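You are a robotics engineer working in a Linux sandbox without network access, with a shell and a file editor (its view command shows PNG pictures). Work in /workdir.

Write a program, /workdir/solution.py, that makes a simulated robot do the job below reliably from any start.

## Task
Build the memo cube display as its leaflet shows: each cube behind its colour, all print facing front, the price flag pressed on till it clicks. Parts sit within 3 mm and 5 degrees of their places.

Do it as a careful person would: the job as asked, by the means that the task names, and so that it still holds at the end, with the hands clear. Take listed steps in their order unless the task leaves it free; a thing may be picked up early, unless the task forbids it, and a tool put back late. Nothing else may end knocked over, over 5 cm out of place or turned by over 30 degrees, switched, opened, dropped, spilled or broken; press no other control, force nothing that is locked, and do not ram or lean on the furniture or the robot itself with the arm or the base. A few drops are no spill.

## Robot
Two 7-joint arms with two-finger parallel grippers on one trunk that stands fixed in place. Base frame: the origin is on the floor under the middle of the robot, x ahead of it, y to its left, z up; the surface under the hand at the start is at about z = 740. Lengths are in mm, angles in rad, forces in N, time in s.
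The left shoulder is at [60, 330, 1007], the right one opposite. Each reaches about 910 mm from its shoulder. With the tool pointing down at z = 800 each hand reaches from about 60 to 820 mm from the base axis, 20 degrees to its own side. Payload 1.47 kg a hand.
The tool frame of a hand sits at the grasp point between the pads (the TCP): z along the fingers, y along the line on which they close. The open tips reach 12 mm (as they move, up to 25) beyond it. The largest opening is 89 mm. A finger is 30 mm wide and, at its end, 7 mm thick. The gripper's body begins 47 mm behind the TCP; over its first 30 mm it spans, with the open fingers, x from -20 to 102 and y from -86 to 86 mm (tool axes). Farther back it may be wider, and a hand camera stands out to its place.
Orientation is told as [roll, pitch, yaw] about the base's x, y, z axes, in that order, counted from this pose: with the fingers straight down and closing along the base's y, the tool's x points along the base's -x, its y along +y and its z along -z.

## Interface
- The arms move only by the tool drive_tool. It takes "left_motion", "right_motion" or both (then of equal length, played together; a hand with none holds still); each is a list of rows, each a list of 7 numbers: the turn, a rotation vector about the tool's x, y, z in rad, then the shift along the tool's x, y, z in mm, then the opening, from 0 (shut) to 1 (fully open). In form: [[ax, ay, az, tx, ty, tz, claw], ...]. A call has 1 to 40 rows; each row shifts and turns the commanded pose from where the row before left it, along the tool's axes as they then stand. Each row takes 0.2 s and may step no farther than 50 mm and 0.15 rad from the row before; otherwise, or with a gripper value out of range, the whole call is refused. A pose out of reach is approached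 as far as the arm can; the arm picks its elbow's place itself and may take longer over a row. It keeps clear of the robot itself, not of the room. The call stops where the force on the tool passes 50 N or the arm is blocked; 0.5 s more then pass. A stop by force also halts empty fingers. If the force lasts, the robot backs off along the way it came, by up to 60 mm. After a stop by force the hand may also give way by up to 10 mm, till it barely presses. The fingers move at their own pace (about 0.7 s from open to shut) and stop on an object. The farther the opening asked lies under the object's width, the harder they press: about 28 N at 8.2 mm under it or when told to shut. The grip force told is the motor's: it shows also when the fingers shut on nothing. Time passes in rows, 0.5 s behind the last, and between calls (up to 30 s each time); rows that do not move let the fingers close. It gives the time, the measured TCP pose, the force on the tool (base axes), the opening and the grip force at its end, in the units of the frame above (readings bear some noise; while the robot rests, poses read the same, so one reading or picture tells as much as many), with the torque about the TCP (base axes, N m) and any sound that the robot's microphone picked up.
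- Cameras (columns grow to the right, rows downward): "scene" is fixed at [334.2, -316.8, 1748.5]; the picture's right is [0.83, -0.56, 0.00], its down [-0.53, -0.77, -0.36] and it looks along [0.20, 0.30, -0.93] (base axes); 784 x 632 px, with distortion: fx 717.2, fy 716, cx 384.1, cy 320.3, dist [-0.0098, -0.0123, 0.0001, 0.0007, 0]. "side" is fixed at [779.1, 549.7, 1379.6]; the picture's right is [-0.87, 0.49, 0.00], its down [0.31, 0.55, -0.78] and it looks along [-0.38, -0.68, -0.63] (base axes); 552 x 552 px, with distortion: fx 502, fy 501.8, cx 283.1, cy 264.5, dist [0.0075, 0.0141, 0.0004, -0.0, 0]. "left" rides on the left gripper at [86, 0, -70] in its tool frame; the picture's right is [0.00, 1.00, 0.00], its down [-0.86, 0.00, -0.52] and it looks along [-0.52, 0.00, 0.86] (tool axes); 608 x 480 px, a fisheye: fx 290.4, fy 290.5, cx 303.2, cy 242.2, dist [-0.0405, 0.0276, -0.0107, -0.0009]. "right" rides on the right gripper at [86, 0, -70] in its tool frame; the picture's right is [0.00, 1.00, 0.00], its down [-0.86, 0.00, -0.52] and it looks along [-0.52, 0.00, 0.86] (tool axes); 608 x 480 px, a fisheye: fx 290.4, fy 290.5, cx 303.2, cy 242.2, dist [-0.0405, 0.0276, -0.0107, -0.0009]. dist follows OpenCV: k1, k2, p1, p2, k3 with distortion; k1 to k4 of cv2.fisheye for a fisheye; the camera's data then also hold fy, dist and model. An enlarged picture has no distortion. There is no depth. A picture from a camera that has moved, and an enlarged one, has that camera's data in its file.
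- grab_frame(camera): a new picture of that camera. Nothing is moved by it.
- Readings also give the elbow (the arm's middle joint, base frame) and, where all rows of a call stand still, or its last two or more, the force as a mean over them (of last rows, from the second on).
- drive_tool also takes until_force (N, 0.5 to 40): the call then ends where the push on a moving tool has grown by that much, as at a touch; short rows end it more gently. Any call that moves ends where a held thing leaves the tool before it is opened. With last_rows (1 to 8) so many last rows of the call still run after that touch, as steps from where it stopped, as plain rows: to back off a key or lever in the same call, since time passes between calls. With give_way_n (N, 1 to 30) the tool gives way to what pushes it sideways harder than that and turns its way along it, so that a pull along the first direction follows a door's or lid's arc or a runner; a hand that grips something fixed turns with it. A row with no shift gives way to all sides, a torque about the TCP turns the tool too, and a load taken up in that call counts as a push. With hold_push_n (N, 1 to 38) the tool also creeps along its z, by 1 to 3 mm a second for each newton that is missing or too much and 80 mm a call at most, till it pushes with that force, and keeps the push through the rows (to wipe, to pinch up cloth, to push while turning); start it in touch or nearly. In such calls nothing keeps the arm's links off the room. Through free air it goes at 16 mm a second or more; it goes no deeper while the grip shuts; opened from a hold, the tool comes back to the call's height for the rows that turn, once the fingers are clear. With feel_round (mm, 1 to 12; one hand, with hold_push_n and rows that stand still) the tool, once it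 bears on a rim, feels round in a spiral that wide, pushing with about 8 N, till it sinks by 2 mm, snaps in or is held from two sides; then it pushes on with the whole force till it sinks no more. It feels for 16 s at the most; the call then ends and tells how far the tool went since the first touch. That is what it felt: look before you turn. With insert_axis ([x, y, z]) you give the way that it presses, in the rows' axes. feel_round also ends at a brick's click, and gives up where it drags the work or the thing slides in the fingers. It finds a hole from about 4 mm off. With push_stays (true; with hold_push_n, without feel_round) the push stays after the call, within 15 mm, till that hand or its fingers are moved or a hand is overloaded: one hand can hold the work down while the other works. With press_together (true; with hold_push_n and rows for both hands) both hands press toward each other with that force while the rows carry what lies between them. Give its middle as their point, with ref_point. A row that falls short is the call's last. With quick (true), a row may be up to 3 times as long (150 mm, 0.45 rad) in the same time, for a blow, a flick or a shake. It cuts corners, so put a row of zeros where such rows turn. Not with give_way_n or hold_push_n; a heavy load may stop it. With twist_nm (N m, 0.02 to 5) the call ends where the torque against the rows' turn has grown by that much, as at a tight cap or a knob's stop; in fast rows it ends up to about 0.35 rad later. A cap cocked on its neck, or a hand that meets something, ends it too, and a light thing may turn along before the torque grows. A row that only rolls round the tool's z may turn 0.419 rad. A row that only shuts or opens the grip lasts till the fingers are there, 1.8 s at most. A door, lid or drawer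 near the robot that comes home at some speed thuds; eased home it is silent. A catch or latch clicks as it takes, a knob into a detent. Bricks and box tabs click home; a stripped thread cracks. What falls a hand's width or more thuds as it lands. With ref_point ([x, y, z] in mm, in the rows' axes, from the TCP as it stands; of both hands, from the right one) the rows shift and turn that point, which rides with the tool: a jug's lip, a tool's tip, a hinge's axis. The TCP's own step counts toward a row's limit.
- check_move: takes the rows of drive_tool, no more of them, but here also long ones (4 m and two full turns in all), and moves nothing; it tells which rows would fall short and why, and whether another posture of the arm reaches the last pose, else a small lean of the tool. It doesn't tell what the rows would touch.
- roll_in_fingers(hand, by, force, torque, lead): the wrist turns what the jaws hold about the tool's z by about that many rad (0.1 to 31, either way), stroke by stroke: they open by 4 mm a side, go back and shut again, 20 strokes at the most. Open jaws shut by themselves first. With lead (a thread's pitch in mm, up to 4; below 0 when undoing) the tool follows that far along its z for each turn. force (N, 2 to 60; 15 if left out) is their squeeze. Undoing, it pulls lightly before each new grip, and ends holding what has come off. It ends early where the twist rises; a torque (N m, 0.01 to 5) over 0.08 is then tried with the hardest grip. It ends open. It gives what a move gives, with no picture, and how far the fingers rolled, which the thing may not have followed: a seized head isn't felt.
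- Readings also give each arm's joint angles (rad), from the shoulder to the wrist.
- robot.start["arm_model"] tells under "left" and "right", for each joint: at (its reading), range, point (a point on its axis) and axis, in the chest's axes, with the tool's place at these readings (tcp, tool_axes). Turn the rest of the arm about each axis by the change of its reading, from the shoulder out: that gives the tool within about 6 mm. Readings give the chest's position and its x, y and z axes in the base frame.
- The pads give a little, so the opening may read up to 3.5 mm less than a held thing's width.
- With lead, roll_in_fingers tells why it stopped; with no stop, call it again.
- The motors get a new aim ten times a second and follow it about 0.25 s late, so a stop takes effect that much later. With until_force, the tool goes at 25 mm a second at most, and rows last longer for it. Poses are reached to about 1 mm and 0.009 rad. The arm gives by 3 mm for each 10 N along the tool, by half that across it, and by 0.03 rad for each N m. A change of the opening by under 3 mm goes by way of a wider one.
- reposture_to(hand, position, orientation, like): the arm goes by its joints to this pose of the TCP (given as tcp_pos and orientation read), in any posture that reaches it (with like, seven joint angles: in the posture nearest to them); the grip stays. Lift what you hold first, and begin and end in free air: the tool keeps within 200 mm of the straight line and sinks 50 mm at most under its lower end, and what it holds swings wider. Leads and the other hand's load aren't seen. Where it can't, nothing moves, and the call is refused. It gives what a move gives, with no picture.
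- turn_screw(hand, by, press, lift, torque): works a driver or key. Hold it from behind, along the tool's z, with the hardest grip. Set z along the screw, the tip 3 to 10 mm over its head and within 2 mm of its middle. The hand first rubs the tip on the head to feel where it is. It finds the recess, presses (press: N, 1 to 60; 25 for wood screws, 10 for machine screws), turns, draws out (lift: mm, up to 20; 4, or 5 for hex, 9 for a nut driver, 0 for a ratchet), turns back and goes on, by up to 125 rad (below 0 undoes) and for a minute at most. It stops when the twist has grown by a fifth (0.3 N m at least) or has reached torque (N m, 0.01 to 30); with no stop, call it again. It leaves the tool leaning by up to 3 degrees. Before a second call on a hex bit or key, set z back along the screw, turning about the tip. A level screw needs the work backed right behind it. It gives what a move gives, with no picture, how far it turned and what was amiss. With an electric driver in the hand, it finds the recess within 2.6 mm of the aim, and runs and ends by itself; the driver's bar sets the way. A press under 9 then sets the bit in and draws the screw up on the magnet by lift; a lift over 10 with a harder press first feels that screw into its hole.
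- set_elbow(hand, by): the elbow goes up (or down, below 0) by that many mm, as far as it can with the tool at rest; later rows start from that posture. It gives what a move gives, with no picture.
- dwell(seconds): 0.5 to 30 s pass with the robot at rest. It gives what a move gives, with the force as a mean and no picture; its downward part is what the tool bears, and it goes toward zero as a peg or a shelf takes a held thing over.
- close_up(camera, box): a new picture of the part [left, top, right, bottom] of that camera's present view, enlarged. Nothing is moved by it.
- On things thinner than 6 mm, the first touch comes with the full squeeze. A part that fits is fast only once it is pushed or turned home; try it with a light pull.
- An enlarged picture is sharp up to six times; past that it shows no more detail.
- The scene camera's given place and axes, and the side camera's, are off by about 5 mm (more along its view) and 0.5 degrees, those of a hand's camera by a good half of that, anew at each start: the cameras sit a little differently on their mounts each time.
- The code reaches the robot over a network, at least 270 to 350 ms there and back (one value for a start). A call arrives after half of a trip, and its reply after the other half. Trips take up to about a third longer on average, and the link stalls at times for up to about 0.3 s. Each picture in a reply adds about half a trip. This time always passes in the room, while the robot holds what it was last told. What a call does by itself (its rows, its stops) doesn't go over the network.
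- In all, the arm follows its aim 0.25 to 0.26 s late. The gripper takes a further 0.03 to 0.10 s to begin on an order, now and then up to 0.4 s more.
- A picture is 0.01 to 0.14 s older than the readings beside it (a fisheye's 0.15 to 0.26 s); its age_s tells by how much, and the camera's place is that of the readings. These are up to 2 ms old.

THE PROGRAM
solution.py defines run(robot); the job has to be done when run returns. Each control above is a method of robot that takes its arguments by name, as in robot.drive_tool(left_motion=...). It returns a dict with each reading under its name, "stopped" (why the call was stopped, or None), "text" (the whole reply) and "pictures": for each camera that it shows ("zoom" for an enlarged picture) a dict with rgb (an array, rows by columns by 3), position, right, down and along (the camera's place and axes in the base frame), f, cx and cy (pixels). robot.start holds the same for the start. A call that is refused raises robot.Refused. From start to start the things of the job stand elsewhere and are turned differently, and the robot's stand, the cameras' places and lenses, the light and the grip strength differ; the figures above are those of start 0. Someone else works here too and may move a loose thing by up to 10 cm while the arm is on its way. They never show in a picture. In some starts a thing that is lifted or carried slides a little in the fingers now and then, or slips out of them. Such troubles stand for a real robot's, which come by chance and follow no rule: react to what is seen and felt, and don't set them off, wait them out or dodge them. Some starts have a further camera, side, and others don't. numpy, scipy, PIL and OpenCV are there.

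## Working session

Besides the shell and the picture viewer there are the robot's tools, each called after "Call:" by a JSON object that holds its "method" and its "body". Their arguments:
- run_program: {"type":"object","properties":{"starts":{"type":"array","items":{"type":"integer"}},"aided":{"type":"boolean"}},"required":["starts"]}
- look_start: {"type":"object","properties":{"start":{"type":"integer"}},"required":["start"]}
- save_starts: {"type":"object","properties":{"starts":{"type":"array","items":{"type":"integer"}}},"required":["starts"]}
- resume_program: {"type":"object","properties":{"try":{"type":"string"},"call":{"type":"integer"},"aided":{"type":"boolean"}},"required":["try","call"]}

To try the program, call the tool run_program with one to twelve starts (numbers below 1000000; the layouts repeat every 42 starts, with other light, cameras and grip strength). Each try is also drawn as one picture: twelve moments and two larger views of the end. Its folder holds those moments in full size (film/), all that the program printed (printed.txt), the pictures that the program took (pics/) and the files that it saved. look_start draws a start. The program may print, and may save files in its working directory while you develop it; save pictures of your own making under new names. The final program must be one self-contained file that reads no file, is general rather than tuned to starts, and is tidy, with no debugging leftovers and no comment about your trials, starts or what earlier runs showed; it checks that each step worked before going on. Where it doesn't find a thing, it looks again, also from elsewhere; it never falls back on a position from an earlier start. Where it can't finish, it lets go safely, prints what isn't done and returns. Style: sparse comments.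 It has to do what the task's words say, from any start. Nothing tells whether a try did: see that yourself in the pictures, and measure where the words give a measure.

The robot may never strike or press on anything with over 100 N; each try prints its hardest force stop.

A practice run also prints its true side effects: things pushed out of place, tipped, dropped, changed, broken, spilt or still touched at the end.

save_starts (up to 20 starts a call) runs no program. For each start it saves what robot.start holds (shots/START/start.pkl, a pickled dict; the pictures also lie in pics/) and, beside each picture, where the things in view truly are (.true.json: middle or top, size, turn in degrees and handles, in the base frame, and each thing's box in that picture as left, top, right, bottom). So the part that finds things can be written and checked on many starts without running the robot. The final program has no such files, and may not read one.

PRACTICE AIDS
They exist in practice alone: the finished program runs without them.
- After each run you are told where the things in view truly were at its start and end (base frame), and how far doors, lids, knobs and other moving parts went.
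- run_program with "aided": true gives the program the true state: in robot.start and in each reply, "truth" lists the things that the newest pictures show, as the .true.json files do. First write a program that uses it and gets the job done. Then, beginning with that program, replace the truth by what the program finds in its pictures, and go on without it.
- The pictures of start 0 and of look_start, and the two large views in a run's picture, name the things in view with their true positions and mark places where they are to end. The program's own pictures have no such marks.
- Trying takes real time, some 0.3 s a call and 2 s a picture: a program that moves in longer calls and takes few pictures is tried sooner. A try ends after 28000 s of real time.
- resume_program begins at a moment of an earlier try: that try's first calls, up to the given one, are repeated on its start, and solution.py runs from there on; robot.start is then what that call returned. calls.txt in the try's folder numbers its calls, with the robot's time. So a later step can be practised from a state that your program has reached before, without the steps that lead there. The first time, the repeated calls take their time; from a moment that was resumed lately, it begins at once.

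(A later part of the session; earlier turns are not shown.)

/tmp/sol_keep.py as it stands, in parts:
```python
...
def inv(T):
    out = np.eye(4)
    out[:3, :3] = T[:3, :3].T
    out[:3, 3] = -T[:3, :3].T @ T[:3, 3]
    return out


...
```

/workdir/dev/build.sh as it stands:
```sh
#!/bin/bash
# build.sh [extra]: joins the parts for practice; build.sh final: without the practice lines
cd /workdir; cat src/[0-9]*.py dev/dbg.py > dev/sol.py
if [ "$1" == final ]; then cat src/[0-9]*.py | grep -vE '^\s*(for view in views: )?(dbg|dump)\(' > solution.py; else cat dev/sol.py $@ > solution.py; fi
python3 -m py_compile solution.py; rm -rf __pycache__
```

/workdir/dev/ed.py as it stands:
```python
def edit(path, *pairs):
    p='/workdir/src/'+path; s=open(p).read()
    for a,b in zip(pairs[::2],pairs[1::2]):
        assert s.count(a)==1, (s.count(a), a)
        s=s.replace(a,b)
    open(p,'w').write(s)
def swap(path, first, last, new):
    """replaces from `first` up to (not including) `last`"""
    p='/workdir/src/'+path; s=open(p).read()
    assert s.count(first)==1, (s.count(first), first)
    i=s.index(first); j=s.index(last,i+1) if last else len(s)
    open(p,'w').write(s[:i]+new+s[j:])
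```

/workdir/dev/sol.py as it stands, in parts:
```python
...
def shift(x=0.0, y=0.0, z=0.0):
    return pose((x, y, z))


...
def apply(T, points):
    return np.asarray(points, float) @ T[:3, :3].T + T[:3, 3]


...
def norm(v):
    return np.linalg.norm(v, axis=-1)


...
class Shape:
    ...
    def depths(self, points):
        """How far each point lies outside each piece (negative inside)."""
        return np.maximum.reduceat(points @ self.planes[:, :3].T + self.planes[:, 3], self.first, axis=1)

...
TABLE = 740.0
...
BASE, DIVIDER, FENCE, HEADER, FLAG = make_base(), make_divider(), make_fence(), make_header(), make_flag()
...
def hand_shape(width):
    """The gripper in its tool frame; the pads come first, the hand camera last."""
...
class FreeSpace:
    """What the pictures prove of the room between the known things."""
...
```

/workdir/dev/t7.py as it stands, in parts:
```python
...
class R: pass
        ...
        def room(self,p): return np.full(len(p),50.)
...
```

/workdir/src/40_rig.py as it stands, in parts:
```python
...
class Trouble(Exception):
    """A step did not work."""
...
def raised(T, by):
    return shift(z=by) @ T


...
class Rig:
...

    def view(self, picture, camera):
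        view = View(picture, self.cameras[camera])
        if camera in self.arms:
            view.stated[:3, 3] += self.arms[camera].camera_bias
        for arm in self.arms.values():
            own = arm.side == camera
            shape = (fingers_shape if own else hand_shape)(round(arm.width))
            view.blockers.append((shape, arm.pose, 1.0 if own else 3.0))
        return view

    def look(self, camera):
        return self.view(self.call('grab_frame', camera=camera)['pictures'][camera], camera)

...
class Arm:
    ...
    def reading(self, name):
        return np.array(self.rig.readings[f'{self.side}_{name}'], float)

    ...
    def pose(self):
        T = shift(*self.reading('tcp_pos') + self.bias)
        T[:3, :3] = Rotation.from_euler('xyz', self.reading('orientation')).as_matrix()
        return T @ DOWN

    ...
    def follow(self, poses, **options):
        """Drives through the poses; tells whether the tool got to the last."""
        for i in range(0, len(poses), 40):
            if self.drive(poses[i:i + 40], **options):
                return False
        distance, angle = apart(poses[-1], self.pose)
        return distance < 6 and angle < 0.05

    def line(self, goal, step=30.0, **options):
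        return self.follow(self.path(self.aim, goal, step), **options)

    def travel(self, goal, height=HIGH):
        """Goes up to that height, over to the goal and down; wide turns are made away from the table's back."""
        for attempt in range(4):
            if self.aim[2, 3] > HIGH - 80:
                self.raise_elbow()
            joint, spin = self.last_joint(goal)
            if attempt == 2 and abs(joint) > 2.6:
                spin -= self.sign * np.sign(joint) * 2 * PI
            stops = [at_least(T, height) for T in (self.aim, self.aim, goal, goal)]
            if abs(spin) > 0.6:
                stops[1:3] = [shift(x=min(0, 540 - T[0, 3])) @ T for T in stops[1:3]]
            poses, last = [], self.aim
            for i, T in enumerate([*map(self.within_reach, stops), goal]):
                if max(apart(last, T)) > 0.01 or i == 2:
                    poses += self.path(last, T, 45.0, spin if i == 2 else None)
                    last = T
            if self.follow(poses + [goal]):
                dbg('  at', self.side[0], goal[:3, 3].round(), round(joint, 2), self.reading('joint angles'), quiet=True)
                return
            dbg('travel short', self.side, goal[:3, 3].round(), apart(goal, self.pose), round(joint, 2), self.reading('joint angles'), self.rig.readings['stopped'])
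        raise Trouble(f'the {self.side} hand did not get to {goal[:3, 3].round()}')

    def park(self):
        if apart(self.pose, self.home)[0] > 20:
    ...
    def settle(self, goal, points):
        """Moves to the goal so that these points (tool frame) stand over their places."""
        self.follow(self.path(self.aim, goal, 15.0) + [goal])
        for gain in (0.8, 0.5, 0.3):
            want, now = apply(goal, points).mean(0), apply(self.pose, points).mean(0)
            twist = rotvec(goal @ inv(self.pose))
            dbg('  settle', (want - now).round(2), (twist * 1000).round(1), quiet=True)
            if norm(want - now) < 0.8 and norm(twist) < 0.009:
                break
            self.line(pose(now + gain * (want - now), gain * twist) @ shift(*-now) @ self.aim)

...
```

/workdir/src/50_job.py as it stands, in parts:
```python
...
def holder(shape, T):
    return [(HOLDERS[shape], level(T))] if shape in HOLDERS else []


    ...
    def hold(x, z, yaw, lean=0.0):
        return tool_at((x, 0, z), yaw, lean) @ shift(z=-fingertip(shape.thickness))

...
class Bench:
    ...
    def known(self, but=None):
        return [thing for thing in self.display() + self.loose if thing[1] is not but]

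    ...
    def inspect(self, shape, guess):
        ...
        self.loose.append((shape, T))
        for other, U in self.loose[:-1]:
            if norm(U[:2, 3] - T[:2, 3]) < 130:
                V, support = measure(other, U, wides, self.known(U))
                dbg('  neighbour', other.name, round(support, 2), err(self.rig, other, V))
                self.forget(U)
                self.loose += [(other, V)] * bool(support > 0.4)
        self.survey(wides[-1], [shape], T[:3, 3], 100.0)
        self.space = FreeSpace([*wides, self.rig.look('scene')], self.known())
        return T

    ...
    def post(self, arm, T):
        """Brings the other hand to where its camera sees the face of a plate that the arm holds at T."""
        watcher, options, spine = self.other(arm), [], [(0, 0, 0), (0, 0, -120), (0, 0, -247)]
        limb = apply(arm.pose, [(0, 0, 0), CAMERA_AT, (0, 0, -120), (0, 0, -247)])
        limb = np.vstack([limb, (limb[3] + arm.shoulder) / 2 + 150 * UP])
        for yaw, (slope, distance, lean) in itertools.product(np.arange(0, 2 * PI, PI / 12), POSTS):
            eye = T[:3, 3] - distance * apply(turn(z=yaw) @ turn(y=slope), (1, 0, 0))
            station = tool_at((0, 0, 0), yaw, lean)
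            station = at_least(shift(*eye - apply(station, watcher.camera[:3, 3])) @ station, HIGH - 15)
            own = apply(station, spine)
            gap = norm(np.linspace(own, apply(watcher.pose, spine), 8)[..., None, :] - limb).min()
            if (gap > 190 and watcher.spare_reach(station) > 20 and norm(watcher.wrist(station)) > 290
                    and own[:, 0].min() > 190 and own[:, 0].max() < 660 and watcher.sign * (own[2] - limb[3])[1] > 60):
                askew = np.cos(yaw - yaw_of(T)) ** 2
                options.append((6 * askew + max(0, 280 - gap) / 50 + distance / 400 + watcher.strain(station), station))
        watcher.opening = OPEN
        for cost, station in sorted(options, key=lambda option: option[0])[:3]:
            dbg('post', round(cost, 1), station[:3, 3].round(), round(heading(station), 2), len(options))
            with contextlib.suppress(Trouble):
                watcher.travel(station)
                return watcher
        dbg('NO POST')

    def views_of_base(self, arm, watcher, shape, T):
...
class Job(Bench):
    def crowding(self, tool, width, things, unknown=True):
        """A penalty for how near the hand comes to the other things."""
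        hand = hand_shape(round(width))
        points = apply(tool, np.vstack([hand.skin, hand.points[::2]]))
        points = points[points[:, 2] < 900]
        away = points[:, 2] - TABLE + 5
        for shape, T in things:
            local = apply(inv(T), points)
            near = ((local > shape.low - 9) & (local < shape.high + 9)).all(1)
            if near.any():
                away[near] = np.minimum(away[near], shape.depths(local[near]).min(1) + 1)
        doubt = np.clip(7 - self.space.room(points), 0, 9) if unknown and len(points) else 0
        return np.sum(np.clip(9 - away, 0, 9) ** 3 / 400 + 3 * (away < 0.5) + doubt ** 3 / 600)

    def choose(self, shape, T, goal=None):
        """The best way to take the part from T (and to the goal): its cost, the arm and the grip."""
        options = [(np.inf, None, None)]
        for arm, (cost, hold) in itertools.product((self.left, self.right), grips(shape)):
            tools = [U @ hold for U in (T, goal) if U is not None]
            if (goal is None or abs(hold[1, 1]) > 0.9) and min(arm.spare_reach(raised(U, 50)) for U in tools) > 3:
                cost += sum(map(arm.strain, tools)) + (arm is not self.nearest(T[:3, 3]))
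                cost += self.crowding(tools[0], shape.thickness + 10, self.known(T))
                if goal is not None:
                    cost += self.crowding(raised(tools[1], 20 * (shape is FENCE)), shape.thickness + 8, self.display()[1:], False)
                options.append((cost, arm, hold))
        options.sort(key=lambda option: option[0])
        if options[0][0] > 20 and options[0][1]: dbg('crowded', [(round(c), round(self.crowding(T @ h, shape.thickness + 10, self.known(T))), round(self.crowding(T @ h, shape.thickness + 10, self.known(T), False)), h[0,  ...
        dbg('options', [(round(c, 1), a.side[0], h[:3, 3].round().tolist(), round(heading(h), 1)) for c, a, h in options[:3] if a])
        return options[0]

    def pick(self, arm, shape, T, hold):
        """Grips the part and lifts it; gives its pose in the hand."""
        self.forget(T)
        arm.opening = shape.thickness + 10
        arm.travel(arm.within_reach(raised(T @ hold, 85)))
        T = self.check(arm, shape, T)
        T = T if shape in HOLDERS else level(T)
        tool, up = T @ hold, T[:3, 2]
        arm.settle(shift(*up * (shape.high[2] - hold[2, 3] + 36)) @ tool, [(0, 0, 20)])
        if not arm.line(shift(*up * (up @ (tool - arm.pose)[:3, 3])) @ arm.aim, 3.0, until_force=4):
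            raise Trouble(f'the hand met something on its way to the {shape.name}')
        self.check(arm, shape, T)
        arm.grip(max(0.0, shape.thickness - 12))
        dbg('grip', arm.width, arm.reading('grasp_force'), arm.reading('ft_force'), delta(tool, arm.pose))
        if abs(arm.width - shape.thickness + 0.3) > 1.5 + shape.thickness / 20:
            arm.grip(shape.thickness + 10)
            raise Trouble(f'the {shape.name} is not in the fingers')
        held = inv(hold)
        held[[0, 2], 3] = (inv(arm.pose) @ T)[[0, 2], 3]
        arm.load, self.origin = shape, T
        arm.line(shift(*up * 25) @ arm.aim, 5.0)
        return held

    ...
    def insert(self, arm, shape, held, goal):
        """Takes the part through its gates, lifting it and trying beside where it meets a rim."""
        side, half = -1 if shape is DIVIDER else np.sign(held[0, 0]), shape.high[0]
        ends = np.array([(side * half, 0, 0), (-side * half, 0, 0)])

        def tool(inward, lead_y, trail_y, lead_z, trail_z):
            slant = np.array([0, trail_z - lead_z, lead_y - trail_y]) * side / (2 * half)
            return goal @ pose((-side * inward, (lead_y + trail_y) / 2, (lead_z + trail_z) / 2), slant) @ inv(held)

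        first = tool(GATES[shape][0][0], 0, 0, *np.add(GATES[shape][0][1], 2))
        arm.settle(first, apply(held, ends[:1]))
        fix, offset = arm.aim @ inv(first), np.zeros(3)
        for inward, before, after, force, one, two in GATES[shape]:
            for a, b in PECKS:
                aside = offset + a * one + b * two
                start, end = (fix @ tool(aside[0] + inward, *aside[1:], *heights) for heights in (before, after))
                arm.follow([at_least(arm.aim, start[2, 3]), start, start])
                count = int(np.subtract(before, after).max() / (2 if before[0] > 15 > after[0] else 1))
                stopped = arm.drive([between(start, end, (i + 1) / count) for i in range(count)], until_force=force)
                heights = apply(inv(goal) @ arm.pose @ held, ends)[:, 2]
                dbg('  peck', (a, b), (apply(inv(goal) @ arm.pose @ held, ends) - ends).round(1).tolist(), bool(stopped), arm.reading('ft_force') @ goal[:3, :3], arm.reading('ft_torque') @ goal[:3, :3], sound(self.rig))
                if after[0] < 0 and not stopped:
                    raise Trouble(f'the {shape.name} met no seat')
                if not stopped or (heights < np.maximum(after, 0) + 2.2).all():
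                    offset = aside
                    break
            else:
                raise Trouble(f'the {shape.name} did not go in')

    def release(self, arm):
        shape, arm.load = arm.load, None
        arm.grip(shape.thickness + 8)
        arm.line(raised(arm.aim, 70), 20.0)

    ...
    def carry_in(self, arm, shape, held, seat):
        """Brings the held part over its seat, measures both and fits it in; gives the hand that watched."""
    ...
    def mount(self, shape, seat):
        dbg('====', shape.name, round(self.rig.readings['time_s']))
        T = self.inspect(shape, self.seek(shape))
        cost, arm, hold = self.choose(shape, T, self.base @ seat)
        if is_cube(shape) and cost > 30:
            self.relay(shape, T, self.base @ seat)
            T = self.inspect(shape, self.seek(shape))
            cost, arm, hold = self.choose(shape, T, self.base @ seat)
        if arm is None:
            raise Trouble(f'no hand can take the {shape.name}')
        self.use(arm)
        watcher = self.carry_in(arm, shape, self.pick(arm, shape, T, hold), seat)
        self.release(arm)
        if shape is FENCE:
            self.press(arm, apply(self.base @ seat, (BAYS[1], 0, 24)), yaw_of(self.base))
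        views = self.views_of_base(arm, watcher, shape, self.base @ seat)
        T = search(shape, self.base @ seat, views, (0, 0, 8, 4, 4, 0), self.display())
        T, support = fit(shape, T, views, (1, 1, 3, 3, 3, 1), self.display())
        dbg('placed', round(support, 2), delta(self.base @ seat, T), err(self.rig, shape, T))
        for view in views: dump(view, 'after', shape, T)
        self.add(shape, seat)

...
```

```bash
cd /workdir && cat dev/t7.py dev/show.py dev/dv.py dev/truth.py; ls dev
```

```text
from dv import *
import sol
sol.dbg=lambda *a,**k:None
class R: pass
def job(s):
    r=R(); r.start=pickle.load(open(f'/workdir/shots/{s}/start.pkl','rb')); j=Job(Rig(r))
    def P(t,extra=0): return pose((*t['centre'][:2],t['foot_top_z'][0]),(0,0,np.radians(t['yaw']+extra)))
    T=truth(s); j.base=[P(t) for t in T if t['name']=='display base'][0]
    for t in T:
        sh={'divider':DIVIDER,'front fence':FENCE,'header board':HEADER,'price flag':FLAG,'memo cube':CUBES['pink']}.get(t['name'])
        if sh: j.loose.append((sh,P(t,-90*(sh is DIVIDER))))
    class S:
        def room(self,p): return np.full(len(p),50.)
    j.space=S(); return j
if __name__=='__main__':
  for s in range(42):
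    j=job(s); out=[]
    for x in (-PITCH,0,PITCH): j.placed.append((DIVIDER,pose((x, np.mean(SLOT_Y), SLOT_FLOOR), (0, 0, -PI / 2))))
    j.loose=[t for t in j.loose if t[0] is not DIVIDER]
    F=[T for sh,T in j.loose if sh is FENCE]; H=[T for sh,T in j.loose if sh is HEADER]
    if not F or not H: print(s,'-'); continue
    toward=np.sign(apply(inv(H[0]),F[0][:3,3])[1])
    j.loose=[(sh,T@turn(x=-toward*0.07) if sh is HEADER else T) for sh,T in j.loose]
    c,a,h=j.choose(FENCE,F[0],j.base@shift(0,FENCE_Y,FLOOR))
    print(s,f'{c:.0f}',a and a.side[0],h[0,3].round() if a else '',end=' | ')
from dv import *
SH={s.name:s for s in (BASE,DIVIDER,FENCE,HEADER,FLAG,*CUBES.values())}
def one(f,size=480):
    v=ld(f); d=pickle.load(open(f,'rb')); sc=size/max(v.width,v.height)
    gain=110/np.exp(v.camera.wood.mean())
    im=draw(v,[(SH[d['shape']],d['T'])] if d['shape'] else [],gain,sc)
    cv2.putText(im,f.split('/')[-1][:-4],(4,14),0,0.5,(0,0,255),1); return im
if __name__=='__main__':
    fs=sys.argv[2:]; size=int(sys.argv[1]); tile([one(f,size) for f in fs],min(len(fs),max(2,1950//size)))
import pickle,sys,json,glob,time
from sol import *
from truth import truth
np.set_printoptions(precision=2,suppress=True,linewidth=170)
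def cams(s):
    d=pickle.load(open(f'/workdir/shots/{s}/start.pkl','rb'))
    return {k:Camera(k,p) for k,p in d['pictures'].items()}
def tp(s,name):
    return [pose((*t['centre'][:2], t['foot_top_z'][0]), (0, 0, np.radians(t['yaw']))) for t in truth(s) if t['name']==name]
def lv(f,cam): return View(pickle.load(open(f,'rb'))['pic'],cam)
def draw(view,things,gain=1.3,sc=1):
    im=np.clip(view.rgb[:,:,::-1]*gain,0,255).astype(np.uint8)
    im=cv2.resize(im,None,fx=sc,fy=sc,interpolation=cv2.INTER_CUBIC if sc>1 else cv2.INTER_AREA)
    for s,T in things:
        o=Outline(view,s,T,[t for t in things if t[1] is not T])
        for p in o.pixels: cv2.circle(im,tuple(np.round(((p+.5)*sc-.5)*8).astype(int)),6,(0,255,0),-1,cv2.LINE_AA,3)
    return im
def tile(ims,cols,out='out/a.png'):
    H=max(i.shape[0] for i in ims);W=max(i.shape[1] for i in ims)
    ims=[np.pad(i,((0,H-i.shape[0]),(0,W-i.shape[1]),(0,0))) for i in ims]
    while len(ims)%cols: ims.append(np.zeros_like(ims[0]))
    cv2.imwrite(out,np.vstack([np.hstack(ims[i:i+cols]) for i in range(0,len(ims),cols)]))
def ld(f,C=None):
    d=pickle.load(open(f,'rb')); v=View.__new__(View)
    v.__dict__.update({k:d[k] for k in('rgb','stated','focal','centre','model','dist')})
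    if C is None:
        v.camera=Camera.__new__(Camera); v.camera.__dict__.update(name=d['camera'],mount=d['mount'],wood=d['wood'])
    else: v.camera=C[d['camera']]
    v.height,v.width=v.rgb.shape[:2]; v._smooth={}
    v.blockers=[((fingers_shape if n=='fingers' else hand_shape)(w),T,g) for n,w,T,g in d['blockers']]
    return v
import json,glob,numpy as np
def truth(s):
    T={}
    for f in glob.glob(f'/workdir/shots/{s}/pics/*.true.json'):
        for t in json.load(open(f))['things']: T[(t['name'],tuple(t['centre']))]=t
    return list(T.values())
build.sh
c1.py
c2.py
c3.py
col.py
col2.py
dbg.py
dv.py
e1.py
e2.py
ed.py
f1.py
f2.py
lg
m1.py
m2.py
rect.py
s1.py
s2.py
sheet.py
show.py
sol.py
t1.py
t2.py
t3.py
t4.py
t5.py
t6.py
t7.py
tile.py
truth.py
xlib.py
```

View /workdir/runs/017_start2/film.png

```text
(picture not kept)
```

```bash
cd /workdir && ls runs/017_start2/pics | sed -n 1,400p | grep -E "^(15[0-9]|16[0-9])" ; ls runs/017_start2/film
```

```text
150_scene.json
150_scene.png
152_zoom.json
152_zoom.png
157_zoom.json
157_zoom.png
163_zoom.json
163_zoom.png
164_zoom.json
164_zoom.png
165_zoom.json
165_zoom.png
00_0s.png
01_54s.png
02_86s.png
03_150s.png
04_228s.png
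05_286s.png
06_407s.png
07_524s.png
08_631s.png
09_751s.png
10_881s.png
11_1008s.png
```

```bash
cd /workdir && cat > solution.py <<'EOF'
import numpy as np
from scipy.spatial.transform import Rotation
def run(robot):
    r = robot.start
    for i in range(7):
        R = Rotation.from_euler('xyz', r['right_orientation']).as_matrix() @ np.diag([-1., 1, -1])
        d = R.T @ np.array([0, 0, -9.0])
        r = robot.drive_tool(right_motion=[[0, 0, 0, *d, 13 / 89], [0, 0, 0, 0, 0, 0, 13 / 89]])
        print(r['right_tcp_pos'], r['right_orientation'], r['right_ft_force'], r['right_ft_torque'], r['right_joint angles'], r['stopped'])
    print(r['text'])
    robot.grab_frame(camera='scene'); robot.grab_frame(camera='right')
    robot.close_up(camera='scene', box=[450, 150, 784, 450])
EOF
```

```text
(no output)
```

Call:
{"method": "resume_program", "body": {"try": "017_start2", "call": 160}}

```text
start 2: the program ran to its end; ended at 303 s after 10 calls; force stops 0; side effects: cube header is still touched; picture: runs/018_start2/film.png
truly, at the start (base frame, mm): display base middle [401.0, -105.0, 757.0], turned -107.0 degrees; divider middle [648.0, -120.0, 762.0], turned -80.0 degrees; divider middle [654.0, -159.0, 762.0], turned -80.0 degrees; divider middle [661.0, -198.0, 762.0], turned -80.0 degrees; front fence middle [663.0, -324.0, 758.0], turned -167.0 degrees; header board middle [674.0, -369.0, 808.0], turned -167.0 degrees; memo cube middle [669.0, 262.0, 765.0], turned -167.0 degrees; memo cube middle [661.0, 84.0, 765.0], turned -128.0 degrees; memo cube middle [427.0, 180.0, 765.0], turned -75.0 degrees; memo cube middle [480.0, 83.0, 765.0], turned -106.0 degrees; price flag middle [564.0, -77.0, 772.0], turned -43.0 degrees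; board holder middle [669.0, -348.0, 749.0], turned -167.0 degrees; divider holder middle [654.0, -159.0, 748.0], turned -80.0 degrees; marker cap middle [505.0, 320.0, 756.0], turned -90.0 degrees; nib holder middle [575.0, 320.0, 766.0], turned -90.0 degrees; ink cartridge middle [665.0, 335.0, 803.0], turned -90.0 degrees
truly, at the end (base frame, mm): display base middle [401.0, -105.0, 757.0], turned -107.0 degrees; divider middle [390.0, -103.0, 764.0], turned -107.0 degrees; divider middle [406.0, -49.0, 764.0], turned -107.0 degrees; divider middle [373.0, -155.0, 764.0], turned -107.0 degrees; front fence middle [664.0, -324.0, 758.0], turned -167.0 degrees; header board middle [679.0, -368.0, 808.0], turned -167.0 degrees; memo cube middle [669.0, 262.0, 765.0], turned -167.0 degrees; memo cube middle [661.0, 84.0, 765.0], turned -128.0 degrees; memo cube middle [427.0, 180.0, 765.0], turned -75.0 degrees; memo cube middle [480.0, 83.0, 765.0], turned -106.0 degrees; price flag middle [564.0, -77.0, 772.0], turned -43.0 degrees; board holder middle [669.0, -348.0, 749.0], turned -167.0 degrees; divider holder middle [655.0, -161.0, 748.0], turned -81.0 degrees; marker cap middle [505.0, 440.0, 756.0], turned -90.0 degrees; marker cap middle [505.0, 380.0, 756.0], turned -90.0 degrees; marker block middle [540.0, 600.0, 757.0], turned -90.0 degrees
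[564.8, -347.7, 864.2] [0.066, -0.103, 0.225] [0.3, -0.2, 0.0] [0.01, -0.01, -0.01] [-2.339, -0.316, 2.232, 2.117, 0.482, 0.805, 2.508] None
[564.1, -347.9, 854.4] [0.065, -0.103, 0.225] [0.3, 0.7, 0.0] [0.02, 0.03, -0.03] [-2.347, -0.337, 2.243, 2.126, 0.51, 0.785, 2.485] None
[564.5, -348.0, 844.7] [0.066, -0.103, 0.225] [-0.6, -0.8, -0.2] [-0.01, -0.02, -0.02] [-2.36, -0.361, 2.257, 2.129, 0.545, 0.771, 2.461] None
[566.2, -348.1, 836.4] [0.065, -0.103, 0.225] [-0.1, 0.6, 0.1] [0.02, 0.02, 0.01] [-2.372, -0.386, 2.271, 2.126, 0.574, 0.759, 2.44] None
[566.8, -348.6, 830.7] [0.057, -0.106, 0.225] [-0.6, 0.6, 4.9] [-0.26, -0.07, -0.01] [-2.374, -0.4, 2.276, 2.131, 0.592, 0.74, 2.428] None
[569.4, -348.9, 829.6] [0.038, -0.122, 0.222] [-4.0, 0.0, 21.4] [-0.79, -0.32, -0.17] [-2.384, -0.394, 2.299, 2.142, 0.578, 0.702, 2.447] None
[571.8, -349.8, 828.5] [0.021, -0.136, 0.218] [-7.4, -0.2, 35.0] [-1.36, -0.49, -0.24] [-2.37, -0.401, 2.292, 2.149, 0.585, 0.672, 2.449] None
time_s: 301.6
left_tcp_pos: [301.6, 519.9, 1083.4]
left_orientation: [0.002, -0.007, 1.199]
left_ft_force: [0.0, 0.8, -0.3]
left_ft_torque: [0.03, -0.01, -0.01]
left_width: 88.8
left_grasp_force: 0.0
left_joint angles: [-0.358, -0.6, -0.213, 2.232, -0.126, 1.494, -2.468]
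left_elbow: [-58.9, 298.7, 1277.1]
right_tcp_pos: [571.8, -349.8, 828.5]
right_orientation: [0.021, -0.136, 0.218]
right_ft_force: [-7.4, -0.2, 35.0]
right_ft_torque: [-1.36, -0.49, -0.24]
right_width: 13.1
right_grasp_force: 0.6
right_joint angles: [-2.37, -0.401, 2.292, 2.149, 0.585, 0.672, 2.449]
right_elbow: [194.7, -252.2, 1263.8]
right joints allow a turn about the tool's z of: [0.873, -5.585]
chest position: [-0.9, 0.5, 1006.9]
chest axes: [[1.0, 0.0, 0.0009], [0.0, 1.0, -0.0004], [-0.0009, 0.0004, 1.0]]
```

```bash
cd /workdir/dev && cp -r ../src ../src_old3 && python3 - <<'EOF'
from ed import *
swap('50_job.py', "    def crowding(self", "    def choose(", '''    def crowding(self, tool, width, things, unknown=True):
        """A penalty for how near the hand comes to the other things."""
        hand = hand_shape(round(width))
        points = apply(tool, np.vstack([hand.skin, hand.points[::2]]))
        points = points[points[:, 2] < 900]
        away, least = points[:, 2] - TABLE + 5, 9.0
        for shape, T in things:
            local = apply(inv(T), points)
            near = ((local > shape.low - 9) & (local < shape.high + 9)).all(1)
            if near.any():
                away[near] = np.minimum(away[near], shape.depths(local[near]).min(1) + 1)
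                least = min(least, hand.depths(apply(inv(tool) @ T, shape.points)).min())
        doubt = np.clip(7 - self.space.room(points), 0, 9) if unknown and len(points) else 0
        return np.sum(np.clip(9 - away, 0, 9) ** 3 / 400 + 3 * (away < 0.5) + doubt ** 3 / 600) + 40 * np.clip(2 - least, 0, 4)

''')
edit('50_job.py',
"        self.space = FreeSpace([*wides, self.rig.look('scene')], self.known())",
"        holders = [block for other, U in self.loose for block in holder(other, U)]\n        self.space = FreeSpace([*wides, self.rig.look('scene')], self.known() + holders)",
"""        arm.settle(shift(*up * (shape.high[2] - hold[2, 3] + 36)) @ tool, [(0, 0, 20)])
        if not arm.line(shift(*up * (up @ (tool - arm.pose)[:3, 3])) @ arm.aim, 3.0, until_force=4):
            raise Trouble(f'the hand met something on its way to the {shape.name}')
""", """        over = shift(*up * (shape.high[2] - hold[2, 3] + 36)) @ tool
        arm.feel(over, 5.0)
        arm.settle(over, [(0, 0, 20)])
        arm.feel(shift(*up * (up @ (tool - arm.pose)[:3, 3])) @ arm.aim, 3.0)
""",
"""                if after[0] < 0 and not stopped:
                    raise Trouble(f'the {shape.name} met no seat')
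                if not stopped or (heights < np.maximum(after, 0) + 2.2).all():
""", """                if shape is FLAG and self.rig.heard('snap'):
                    return
                if heights.max() < -3:
                    raise Trouble(f'the {shape.name} met no seat')
                if not stopped and after[0] > 0 or (heights < np.maximum(after, 0) + 2.2).all():
""",
"""        watcher = self.carry_in(arm, shape, self.pick(arm, shape, T, hold), seat)
        self.release(arm)
""", """        watcher, held = self.carry_in(arm, shape, self.pick(arm, shape, T, hold), seat)
        if shape is FLAG:
            upright = self.base @ seat @ inv(held)
            arm.settle(raised(upright, arm.pose[2, 3] - upright[2, 3]), [(0, 0, 0)])
        self.release(arm)
""",
"                return watcher\n            except Trouble as trouble:\n                if not arm.load:",
"                return watcher, held\n            except Trouble as trouble:\n                if not arm.load:",
)
edit('40_rig.py',
"""    def view(self, picture, camera):""", """    def heard(self, sound):
        return any(line.startswith('heard') and sound in line for line in self.readings['text'].splitlines())

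    def view(self, picture, camera):""",
"""    def travel(self, goal""", """    def feel(self, goal, step):
        \"\"\"Goes to the goal so slowly that a touch can stop it.\"\"\"
        if not self.line(goal, step, until_force=4):
            raise Trouble(f'the {self.side} hand met something')

    def travel(self, goal""",
"""self.rig.readings['stopped'])
        raise Trouble""", """self.rig.readings['stopped'])
            if self.rig.readings['stopped']:
                break
        raise Trouble""",
"        return distance < 6 and angle < 0.05", "        return distance < 8 and angle < 0.05",
"""            if norm(want - now) < 0.8 and norm(twist) < 0.009:
                break
""", """            if norm(want - now) < 0.8 and norm(twist) < 0.009 or norm(self.reading('ft_force')) > 8:
                break
""",
)
EOF
cd /workdir && dev/build.sh && python3 dev/t7.py; dev/lg 017_start7 | tail -32; dev/lg 017_start2 | grep -A22 "==== yellow cube 388"
```

```text
0 7 r 109.0 | 1 7 r -109.0 | 2 7 r 109.0 | 3 7 r -109.0 | 4 7 r 109.0 | 5 7 r 109.0 | 6 7 r 109.0 | 7 7 r 109.0 | 8 7 r 109.0 | 9 7 r 109.0 | 10 7 r 109.0 | 11 7 r 109.0 | 12 7 r 109.0 | 13 10 r 109.0 | 14 10 r 109.0 | 15 7 r 109.0 | 16 7 r 109.0 | 17 7 r 109.0 | 18 7 r 109.0 | 19 7 r 109.0 | 20 7 r 109.0 | 21 7 r 109.0 | 22 10 l 109.0 | 23 7 r 109.0 | 24 7 r 109.0 | 25 7 r 109.0 | 26 7 r 109.0 | 27 7 r 109.0 | 28 7 r 109.0 | 29 7 r 109.0 | 30 7 r 109.0 | 31 8 r 109.0 | 32 7 r 109.0 | 33 9 r 109.0 | 34 7 r 109.0 | 35 7 r 109.0 | 36 7 r 109.0 | 37 7 r 109.0 | 38 7 r 109.0 | 39 7 r 109.0 | 40 9 r 111.0 | 41 7 r -109.0 | [351]   peck (0.8, 0) [[0.1, 0.2, 22.2], [0.0, 1.8, 27.7]] True [ 0.04 -0.33  2.3 ] [-0.1  -0.02 -0.03] 
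[353]   peck (-0.8, 0) [[0.3, 0.1, 17.2], [0.2, 0.3, 22.7]] False [-1.2   0.11  1.2 ] [-0.06 -0.02  0.08] 
[355]   peck (0, 0) [[-0.2, -0.1, 1.3], [-0.2, 0.2, 1.6]] False [-0.34 -0.81  6.59] [-0.08  0.   -0.01] 
[355] TROUBLE the header met no seat
[355] carry 815
[357] base right 0.7 0.75 [-0.05 -0.35  0.11] [-0.01  0.02 -0.07]
[358] base left 0.84 0.78 [ 0.04 -0.22 -0.17] [0.06 0.07 0.16]
[358] in hand 0.63 [-0.03  0.   -0.55] [ 0.    0.21 -0.  ] err [0.8, 0.3, 0.3] 1 tilt 0
[363]   peck (0, 0) [[1.7, -0.6, 19.2], [1.6, -0.6, 25.8]] False [-0.12  0.44 -0.6 ] [ 0.06  0.02 -0.05] 
[365]   peck (0, 0) [[0.1, -0.2, 13.5], [0.0, -0.2, 19.7]] False [-0.89  0.68 -0.39] [ 0.02  0.04 -0.04] 
[367]   peck (0, 0) [[-0.4, -0.1, 0.8], [-0.4, 0.0, 0.6]] True [-0.31 -0.05  0.5 ] [-0.02  0.05 -0.01] 
[370] base right 0.73 0.63 [0.33 0.05 0.12] [-0.02  0.03 -0.01]
[371] base left 0.84 0.77 [-0.25 -0.37 -0.19] [0.06 0.08 0.21]
[371] placed 0.65 [-0.37  0.49  0.41] [-1.03  0.11 -0.04] err [0.2, -0.8, 0.7] -1 tilt 2
[371] ==== flag 674
[379] facing flag [0.85 0.04]
[379] inspect flag 0.68 err [0.0, -0.7, 0.4] 0 tilt 0
[380] options [((0.0), 'r', [0.0, 0.0, 45.0], (3.1)), ((3.0), 'r', [4.0, 0.0, 47.0], (-0.0)), ((3.0), 'r', [-4.0, 0.0, 47.0], (3.1))]
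[382] check 0.81 [-0.58 -0.98 -0.26] [-0.34 -0.11 -0.52]
[388] check 0.87 [-0.56  0.31 -0.1 ] [ 0.2   0.02 -0.33]
[389] grip 2.5 24.9 [0.2 0.2 0.1] [ 0.38  1.38 -1.7 ] [-0.17  0.17  0.04]
[390] carry 890
[391] post 1.2 [ 324.  254. 1130.] -1.31 32
[394] base right 0.84 0.75 [-0.28  0.08 -0.3 ] [ 0.13 -0.    0.04]
[395] base left 0.78 0.82 [ 0.19 -0.01  0.  ] [0.02 0.05 0.1 ]
[396] in hand 0.81 [-0.21 -0.07  0.21] [ 0.12  0.59 -0.44] err [1.0, 0.2, 0.7] -0 tilt 1
[396] board 0.8 [-0.17  0.02  0.3 ] [-1.49 -0.07 -0.19]
[401]   peck (0, 0) [[-1.0, 1.2, 5.2], [-1.0, 1.3, 5.6]] False [ 0.24 -0.32 -0.81] [-0.02  0.01  0.01] 
[403]   peck (0, 0) [[-0.9, -0.6, 0.5], [-0.9, -0.7, 0.9]] True [0.97 1.41 1.25] [ 0.06  0.02 -0.03] heard: snap
[406] base right 0.82 0.67 [ 0.03  0.15 -0.29] [ 0.04  0.03 -0.01]
[407] base left 0.79 0.82 [0.18 0.07 0.04] [0.02 0.08 0.17]
[407] placed 0.48 [-0.59  0.3   2.71] [-0.66  0.22  0.11] err [-0.5, 2.9, 1.8] -1 tilt 2
[215] ==== yellow cube 388
[217] travel short left [703. 116. 945.] ((7.143884629163301), (0.008263647730139522)) -2.52 [-0.06  1.1   1.13  0.76 -0.94  1.65 -2.31] None
[224] facing yellow cube [0.09 0.08 0.37 0.09]
[224] inspect yellow cube 0.84 err [-0.1, -0.7, -0.2] -0 tilt 0
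[225] options [((4.7), 'l', [3.0, 0.0, 52.0], (-0.0)), ((5.1), 'l', [3.0, -0.0, 52.0], (3.1)), ((5.7), 'l', [3.0, 0.0, 58.0], (-0.0))]
[227] check 1.0 [ 0.58 -0.07  0.35] [ 0.32 -0.41 -0.19]
[232] check 0.97 [ 0.27  0.52 -0.6 ] [ 0.15 -0.39  0.13]
[233] grip 50.6 28.0 [ 0.8 -0.3 -1.2] [-0.03 -1.61 -1.06] [-0.08  0.   -0.2 ]
[234] carry 880
[236] base left 0.94 0.91 [ 0.09  0.6  -0.22] [0.01 0.07 0.13]
[237] in hand 0.92 [-0.18 -0.37 -0.91] [-0.27 -0.12 -0.08] err [-0.8, -0.9, -0.8] -0 tilt 0
[242]   peck (0, 0) [[-0.1, -0.3, 25.7], [-0.1, -0.4, 25.7]] False [ 0.72 -0.3  -1.5 ] [ 0.02  0.03 -0.02] 
[244]   peck (0, 0) [[0.3, -0.0, 19.4], [0.3, -0.0, 19.4]] False [-0.33  0.74 -0.6 ] [-0.04 -0.02 -0.02] 
[246]   peck (0, 0) [[-0.6, 0.1, 3.3], [-0.6, 0.1, 2.9]] True [-0.4  -0.75 -0.1 ] [-0.01  0.03  0.02] 
[248]   peck (0.8, 0) [[1.0, 0.3, 3.5], [1.0, 0.2, 3.4]] True [-0.29 -0.09  0.2 ] [-0.09  0.08 -0.  ] 
[250]   peck (-0.8, 0) [[-0.8, 0.5, 3.2], [-0.8, 0.3, 2.9]] True [ 2.66 -1.17 -0.7 ] [-0.06 -0.06 -0.07] 
[252]   peck (0, 0.8) [[-0.6, 1.0, 3.3], [-0.6, 0.9, 2.9]] True [ 0.8  -0.91  0.7 ] [-0.03  0.04 -0.04] 
[254]   peck (0, -0.8) [[0.1, -0.2, 3.1], [0.1, -0.3, 2.7]] True [ 0.26 -0.86  0.1 ] [-0.01  0.02  0.01] 
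[256]   peck (1.6, 0) [[1.0, 1.0, 3.3], [1.0, 0.8, 2.9]] True [-0.85 -0.99  0.6 ] [-0.01  0.01 -0.01] 
[258]   peck (-1.6, 0) [[-0.5, 0.9, 3.5], [-0.5, 0.9, 3.5]] True [ 3.51 -0.18  0.1 ] [-0.04 -0.07 -0.08] 
[260]   peck (0.8, 1) [[-0.1, 1.5, 3.2], [-0.1, 1.5, 3.0]] True [ 0.14 -1.84  0.4 ] [-0.05  0.06 -0.04] 
[262]   peck (-0.8, -1) [[-1.4, -0.1, 3.4], [-1.4, -0.1, 3.2]] True [0.68 0.84 1.3 ] [-0.03  0.05 -0.03] 
[264]   peck (-0.8, 1) [[-1.4, 1.6, 3.3], [-1.4, 1.5, 3.2]] True [ 1.5  -1.84  0.9 ] [-0.04 -0.   -0.08] 
```

```bash
cd /workdir && dev/lg 017_start2 | grep -A40 "==== yellow cube 388" | tail -18; for s in 0 5 22 31 38; do echo "-- $s"; dev/lg 017_start$s | grep -E "placed|board|snap|LOST" | tail -7; done
```

```text
[266]   peck (0.8, -1) [[-0.6, 0.1, 3.1], [-0.6, 0.1, 2.9]] True [0.05 0.85 0.7 ] [ 0.01  0.04 -0.05] 
[266] TROUBLE the yellow cube did not go in
[266] carry 880
[268] base left 0.95 0.9 [-1.25  0.47 -0.09] [ 0.02  0.03 -0.37]
[269] in hand 0.93 [ 0.26 -0.38 -4.31] [-0.04 -0.39  0.05] err [-0.2, -1.1, -0.7] 0 tilt 0
[274]   peck (0, 0) [[-0.5, 0.7, 25.7], [-0.5, 0.8, 25.8]] False [-0.05  0.51 -0.7 ] [-0.03  0.   -0.03] 
[276]   peck (0, 0) [[0.1, -0.3, 19.3], [0.1, -0.2, 19.3]] False [-0.55  1.09 -0.9 ] [-0.   -0.02  0.05] 
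[278]   peck (0, 0) [[-0.2, 0.3, -1.1], [-0.2, 0.3, -1.0]] True [ 2.46  1.19 -0.1 ] [-0.03 -0.02 -0.12] 
[281] base left 0.94 0.93 [0.07 0.18 0.03] [ 0.03  0.05 -0.01]
[281] placed 0.92 [-1.05  0.01 -0.77] [-0.4   1.02 -0.09] err [-0.6, -1.1, -0.5] -0 tilt 0
[281] ==== blue cube 512
[287] facing blue cube [0.11 0.09 0.44 0.11]
[287] inspect blue cube 0.86 err [0.4, -0.7, 0.0] 0 tilt 0
[288] options [((8.7), 'l', [7.0, -0.0, 53.0], (3.1)), ((12.3), 'r', [7.0, -0.0, 53.0], (3.1)), ((13.6), 'l', [7.0, -0.0, 59.0], (3.1))]
[291] check 1.0 [ 0.28 -0.28 -0.1 ] [ 0.05  0.19 -0.07]
[297] check 0.96 [-0.4  -0.03  0.24] [-0.01 -0.14  0.01]
[298] grip 51.0 28.0 [ 0.3 -0.5  1.7] [-0.65 -1.07 -0.18] [-0.18  0.   -0.2 ]
[299] carry 880
-- 0
[304] placed 0.92 [-0.01 -0.54 -1.06] [ 0.24 -0.47  0.04] err [0.4, 0.1, -1.3] 0 tilt 0
[335] placed 0.97 [ 0.57  0.04 -1.19] [-0.24 -0.51 -0.02] err [0.6, 0.7, -1.6] 0 tilt 0
[372] placed 0.7 [ 0.19  0.28 -0.25] [ 1.21  0.04 -0.  ] err [-0.0, 0.0, 0.2] 0 tilt 1
[394] board 0.8 [-0.12  0.14 -0.4 ] [ 1.08 -0.05 -0.1 ]
[400]   peck (0, 0) [[1.5, -2.6, -0.2], [1.5, -2.5, -0.3]] False [-2.66  5.01 23.5 ] [0.51 0.29 0.05] heard: snap
[405] board 0.51 [-1.1   0.14 -0.29] [-0.33 -0.08 -0.07]
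[415] board 0.5 [ 0.26  0.02 -0.07] [ 0.82 -0.06  0.08]
-- 5
[285] placed 0.89 [ 0.19  0.25 -0.48] [ 0.36 -1.99 -0.01] err [-0.1, -0.1, -0.3] -0 tilt 0
[319] placed 0.77 [ 0.05  0.03 -1.37] [ 0.05 -1.65 -0.51] err [-0.1, 0.5, -1.3] -0 tilt 0
[362] placed 0.75 [ 0.53 -0.58 -0.27] [-0.24  0.09 -0.22] err [0.8, -0.1, -0.2] 0 tilt 0
[385] board 0.76 [ 0.68 -0.21 -0.08] [-0.03  0.08 -0.21]
[391]   peck (0, 0) [[1.5, 1.9, -2.9], [1.5, 1.7, -3.1]] False [ 3.41 -2.73 18.59] [-0.38  0.09  0.04] heard: snap
[395] board 0.35 [ 0.68 -0.01  0.01] [1.41 0.   0.02]
[407] placed 0.56 [-0.14  0.9  -3.77] [-1.14  0.02 -0.22] err [0.6, -0.1, -6.9] 0 tilt 8
-- 22
[322] placed 0.83 [-0.57 -0.42 -0.03] [0.3  0.15 0.24] err [-0.4, 0.2, -0.2] -0 tilt 0
[356] placed 0.96 [-0.79 -0.43 -0.01] [ 0.03 -0.23  0.06] err [-0.1, 0.0, -0.0] -0 tilt 0
[390] placed 0.86 [-0.13 -0.59 -0.04] [-0.41 -0.02 -0.01] err [-0.0, -0.6, 0.6] -0 tilt 0
[414] board 0.93 [-0.03 -0.02 -0.08] [ 0.03 -0.03  0.08]
[422]   peck (0, 0) [[1.7, 0.1, 0.0], [1.8, 0.3, -0.1]] False [-7.99  0.08 16.8 ] [-0.01  0.33 -0.  ] heard: snap
[427] board 0.3 [-0.61  0.04  0.03] [0.15 0.06 0.16]
[438] board 0.27 [-0.56  0.05  0.04] [0.37 0.07 0.2 ]
-- 31
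[284] placed 0.8 [ 0.32 -0.15 -0.33] [ 0.81  0.54 -0.07] err [0.3, -0.2, -0.5] 1 tilt 0
[315] placed 0.88 [ 0.95  0.16 -1.2 ] [-0.54 -0.08  0.  ] err [1.4, -0.5, -1.4] -0 tilt 0
[363] placed 0.78 [ 0.34 -0.32 -0.26] [-0.06 -0.15 -0.01] err [0.2, -0.2, 0.4] -0 tilt 0
[386] board 0.93 [ 0.16 -0.24 -0.05] [-0.1  -0.07  0.03]
[391]   peck (0, 0) [[0.5, 2.2, 0.2], [0.5, 2.1, 0.6]] False [-5.39 -1.5  19.9 ] [-0.26  0.15 -0.05] heard: snap
[397] board 0.38 [0.55 0.39 0.02] [1.77 0.07 0.02]
[427] board 0.4 [ 0.28 -0.06  0.06] [ 0.61  0.02 -0.14]
-- 38
[579] placed 0.91 [ 1.29 -0.77 -1.06] [1.15 0.34 0.31] err [-0.2, 1.3, -1.7] 0 tilt 0
[612] placed 0.89 [ 0.69 -0.6  -1.4 ] [ 0.8  -0.18  0.21] err [0.4, 0.8, -1.0] 0 tilt 0
[770] placed 0.83 [ 0.35 -0.79 -0.37] [-0.36  0.04 -0.08] err [-0.3, 0.4, 0.6] 0 tilt 0
[796] board 0.83 [ 0.76 -0.1   0.1 ] [-0.15  0.06 -0.16]
[804]   peck (0, 0) [[-0.7, -2.8, -0.2], [-0.7, -2.3, 0.1]] False [-6.14  3.36 19.31] [0.4  0.38 0.03] heard: snap
[809] board 0.55 [ 0.05 -0.51 -0.01] [-2.35  0.01 -0.03]
[839] board 0.61 [ 0.05 -0.05  0.02] [ 0.07 -0.    0.14]
```

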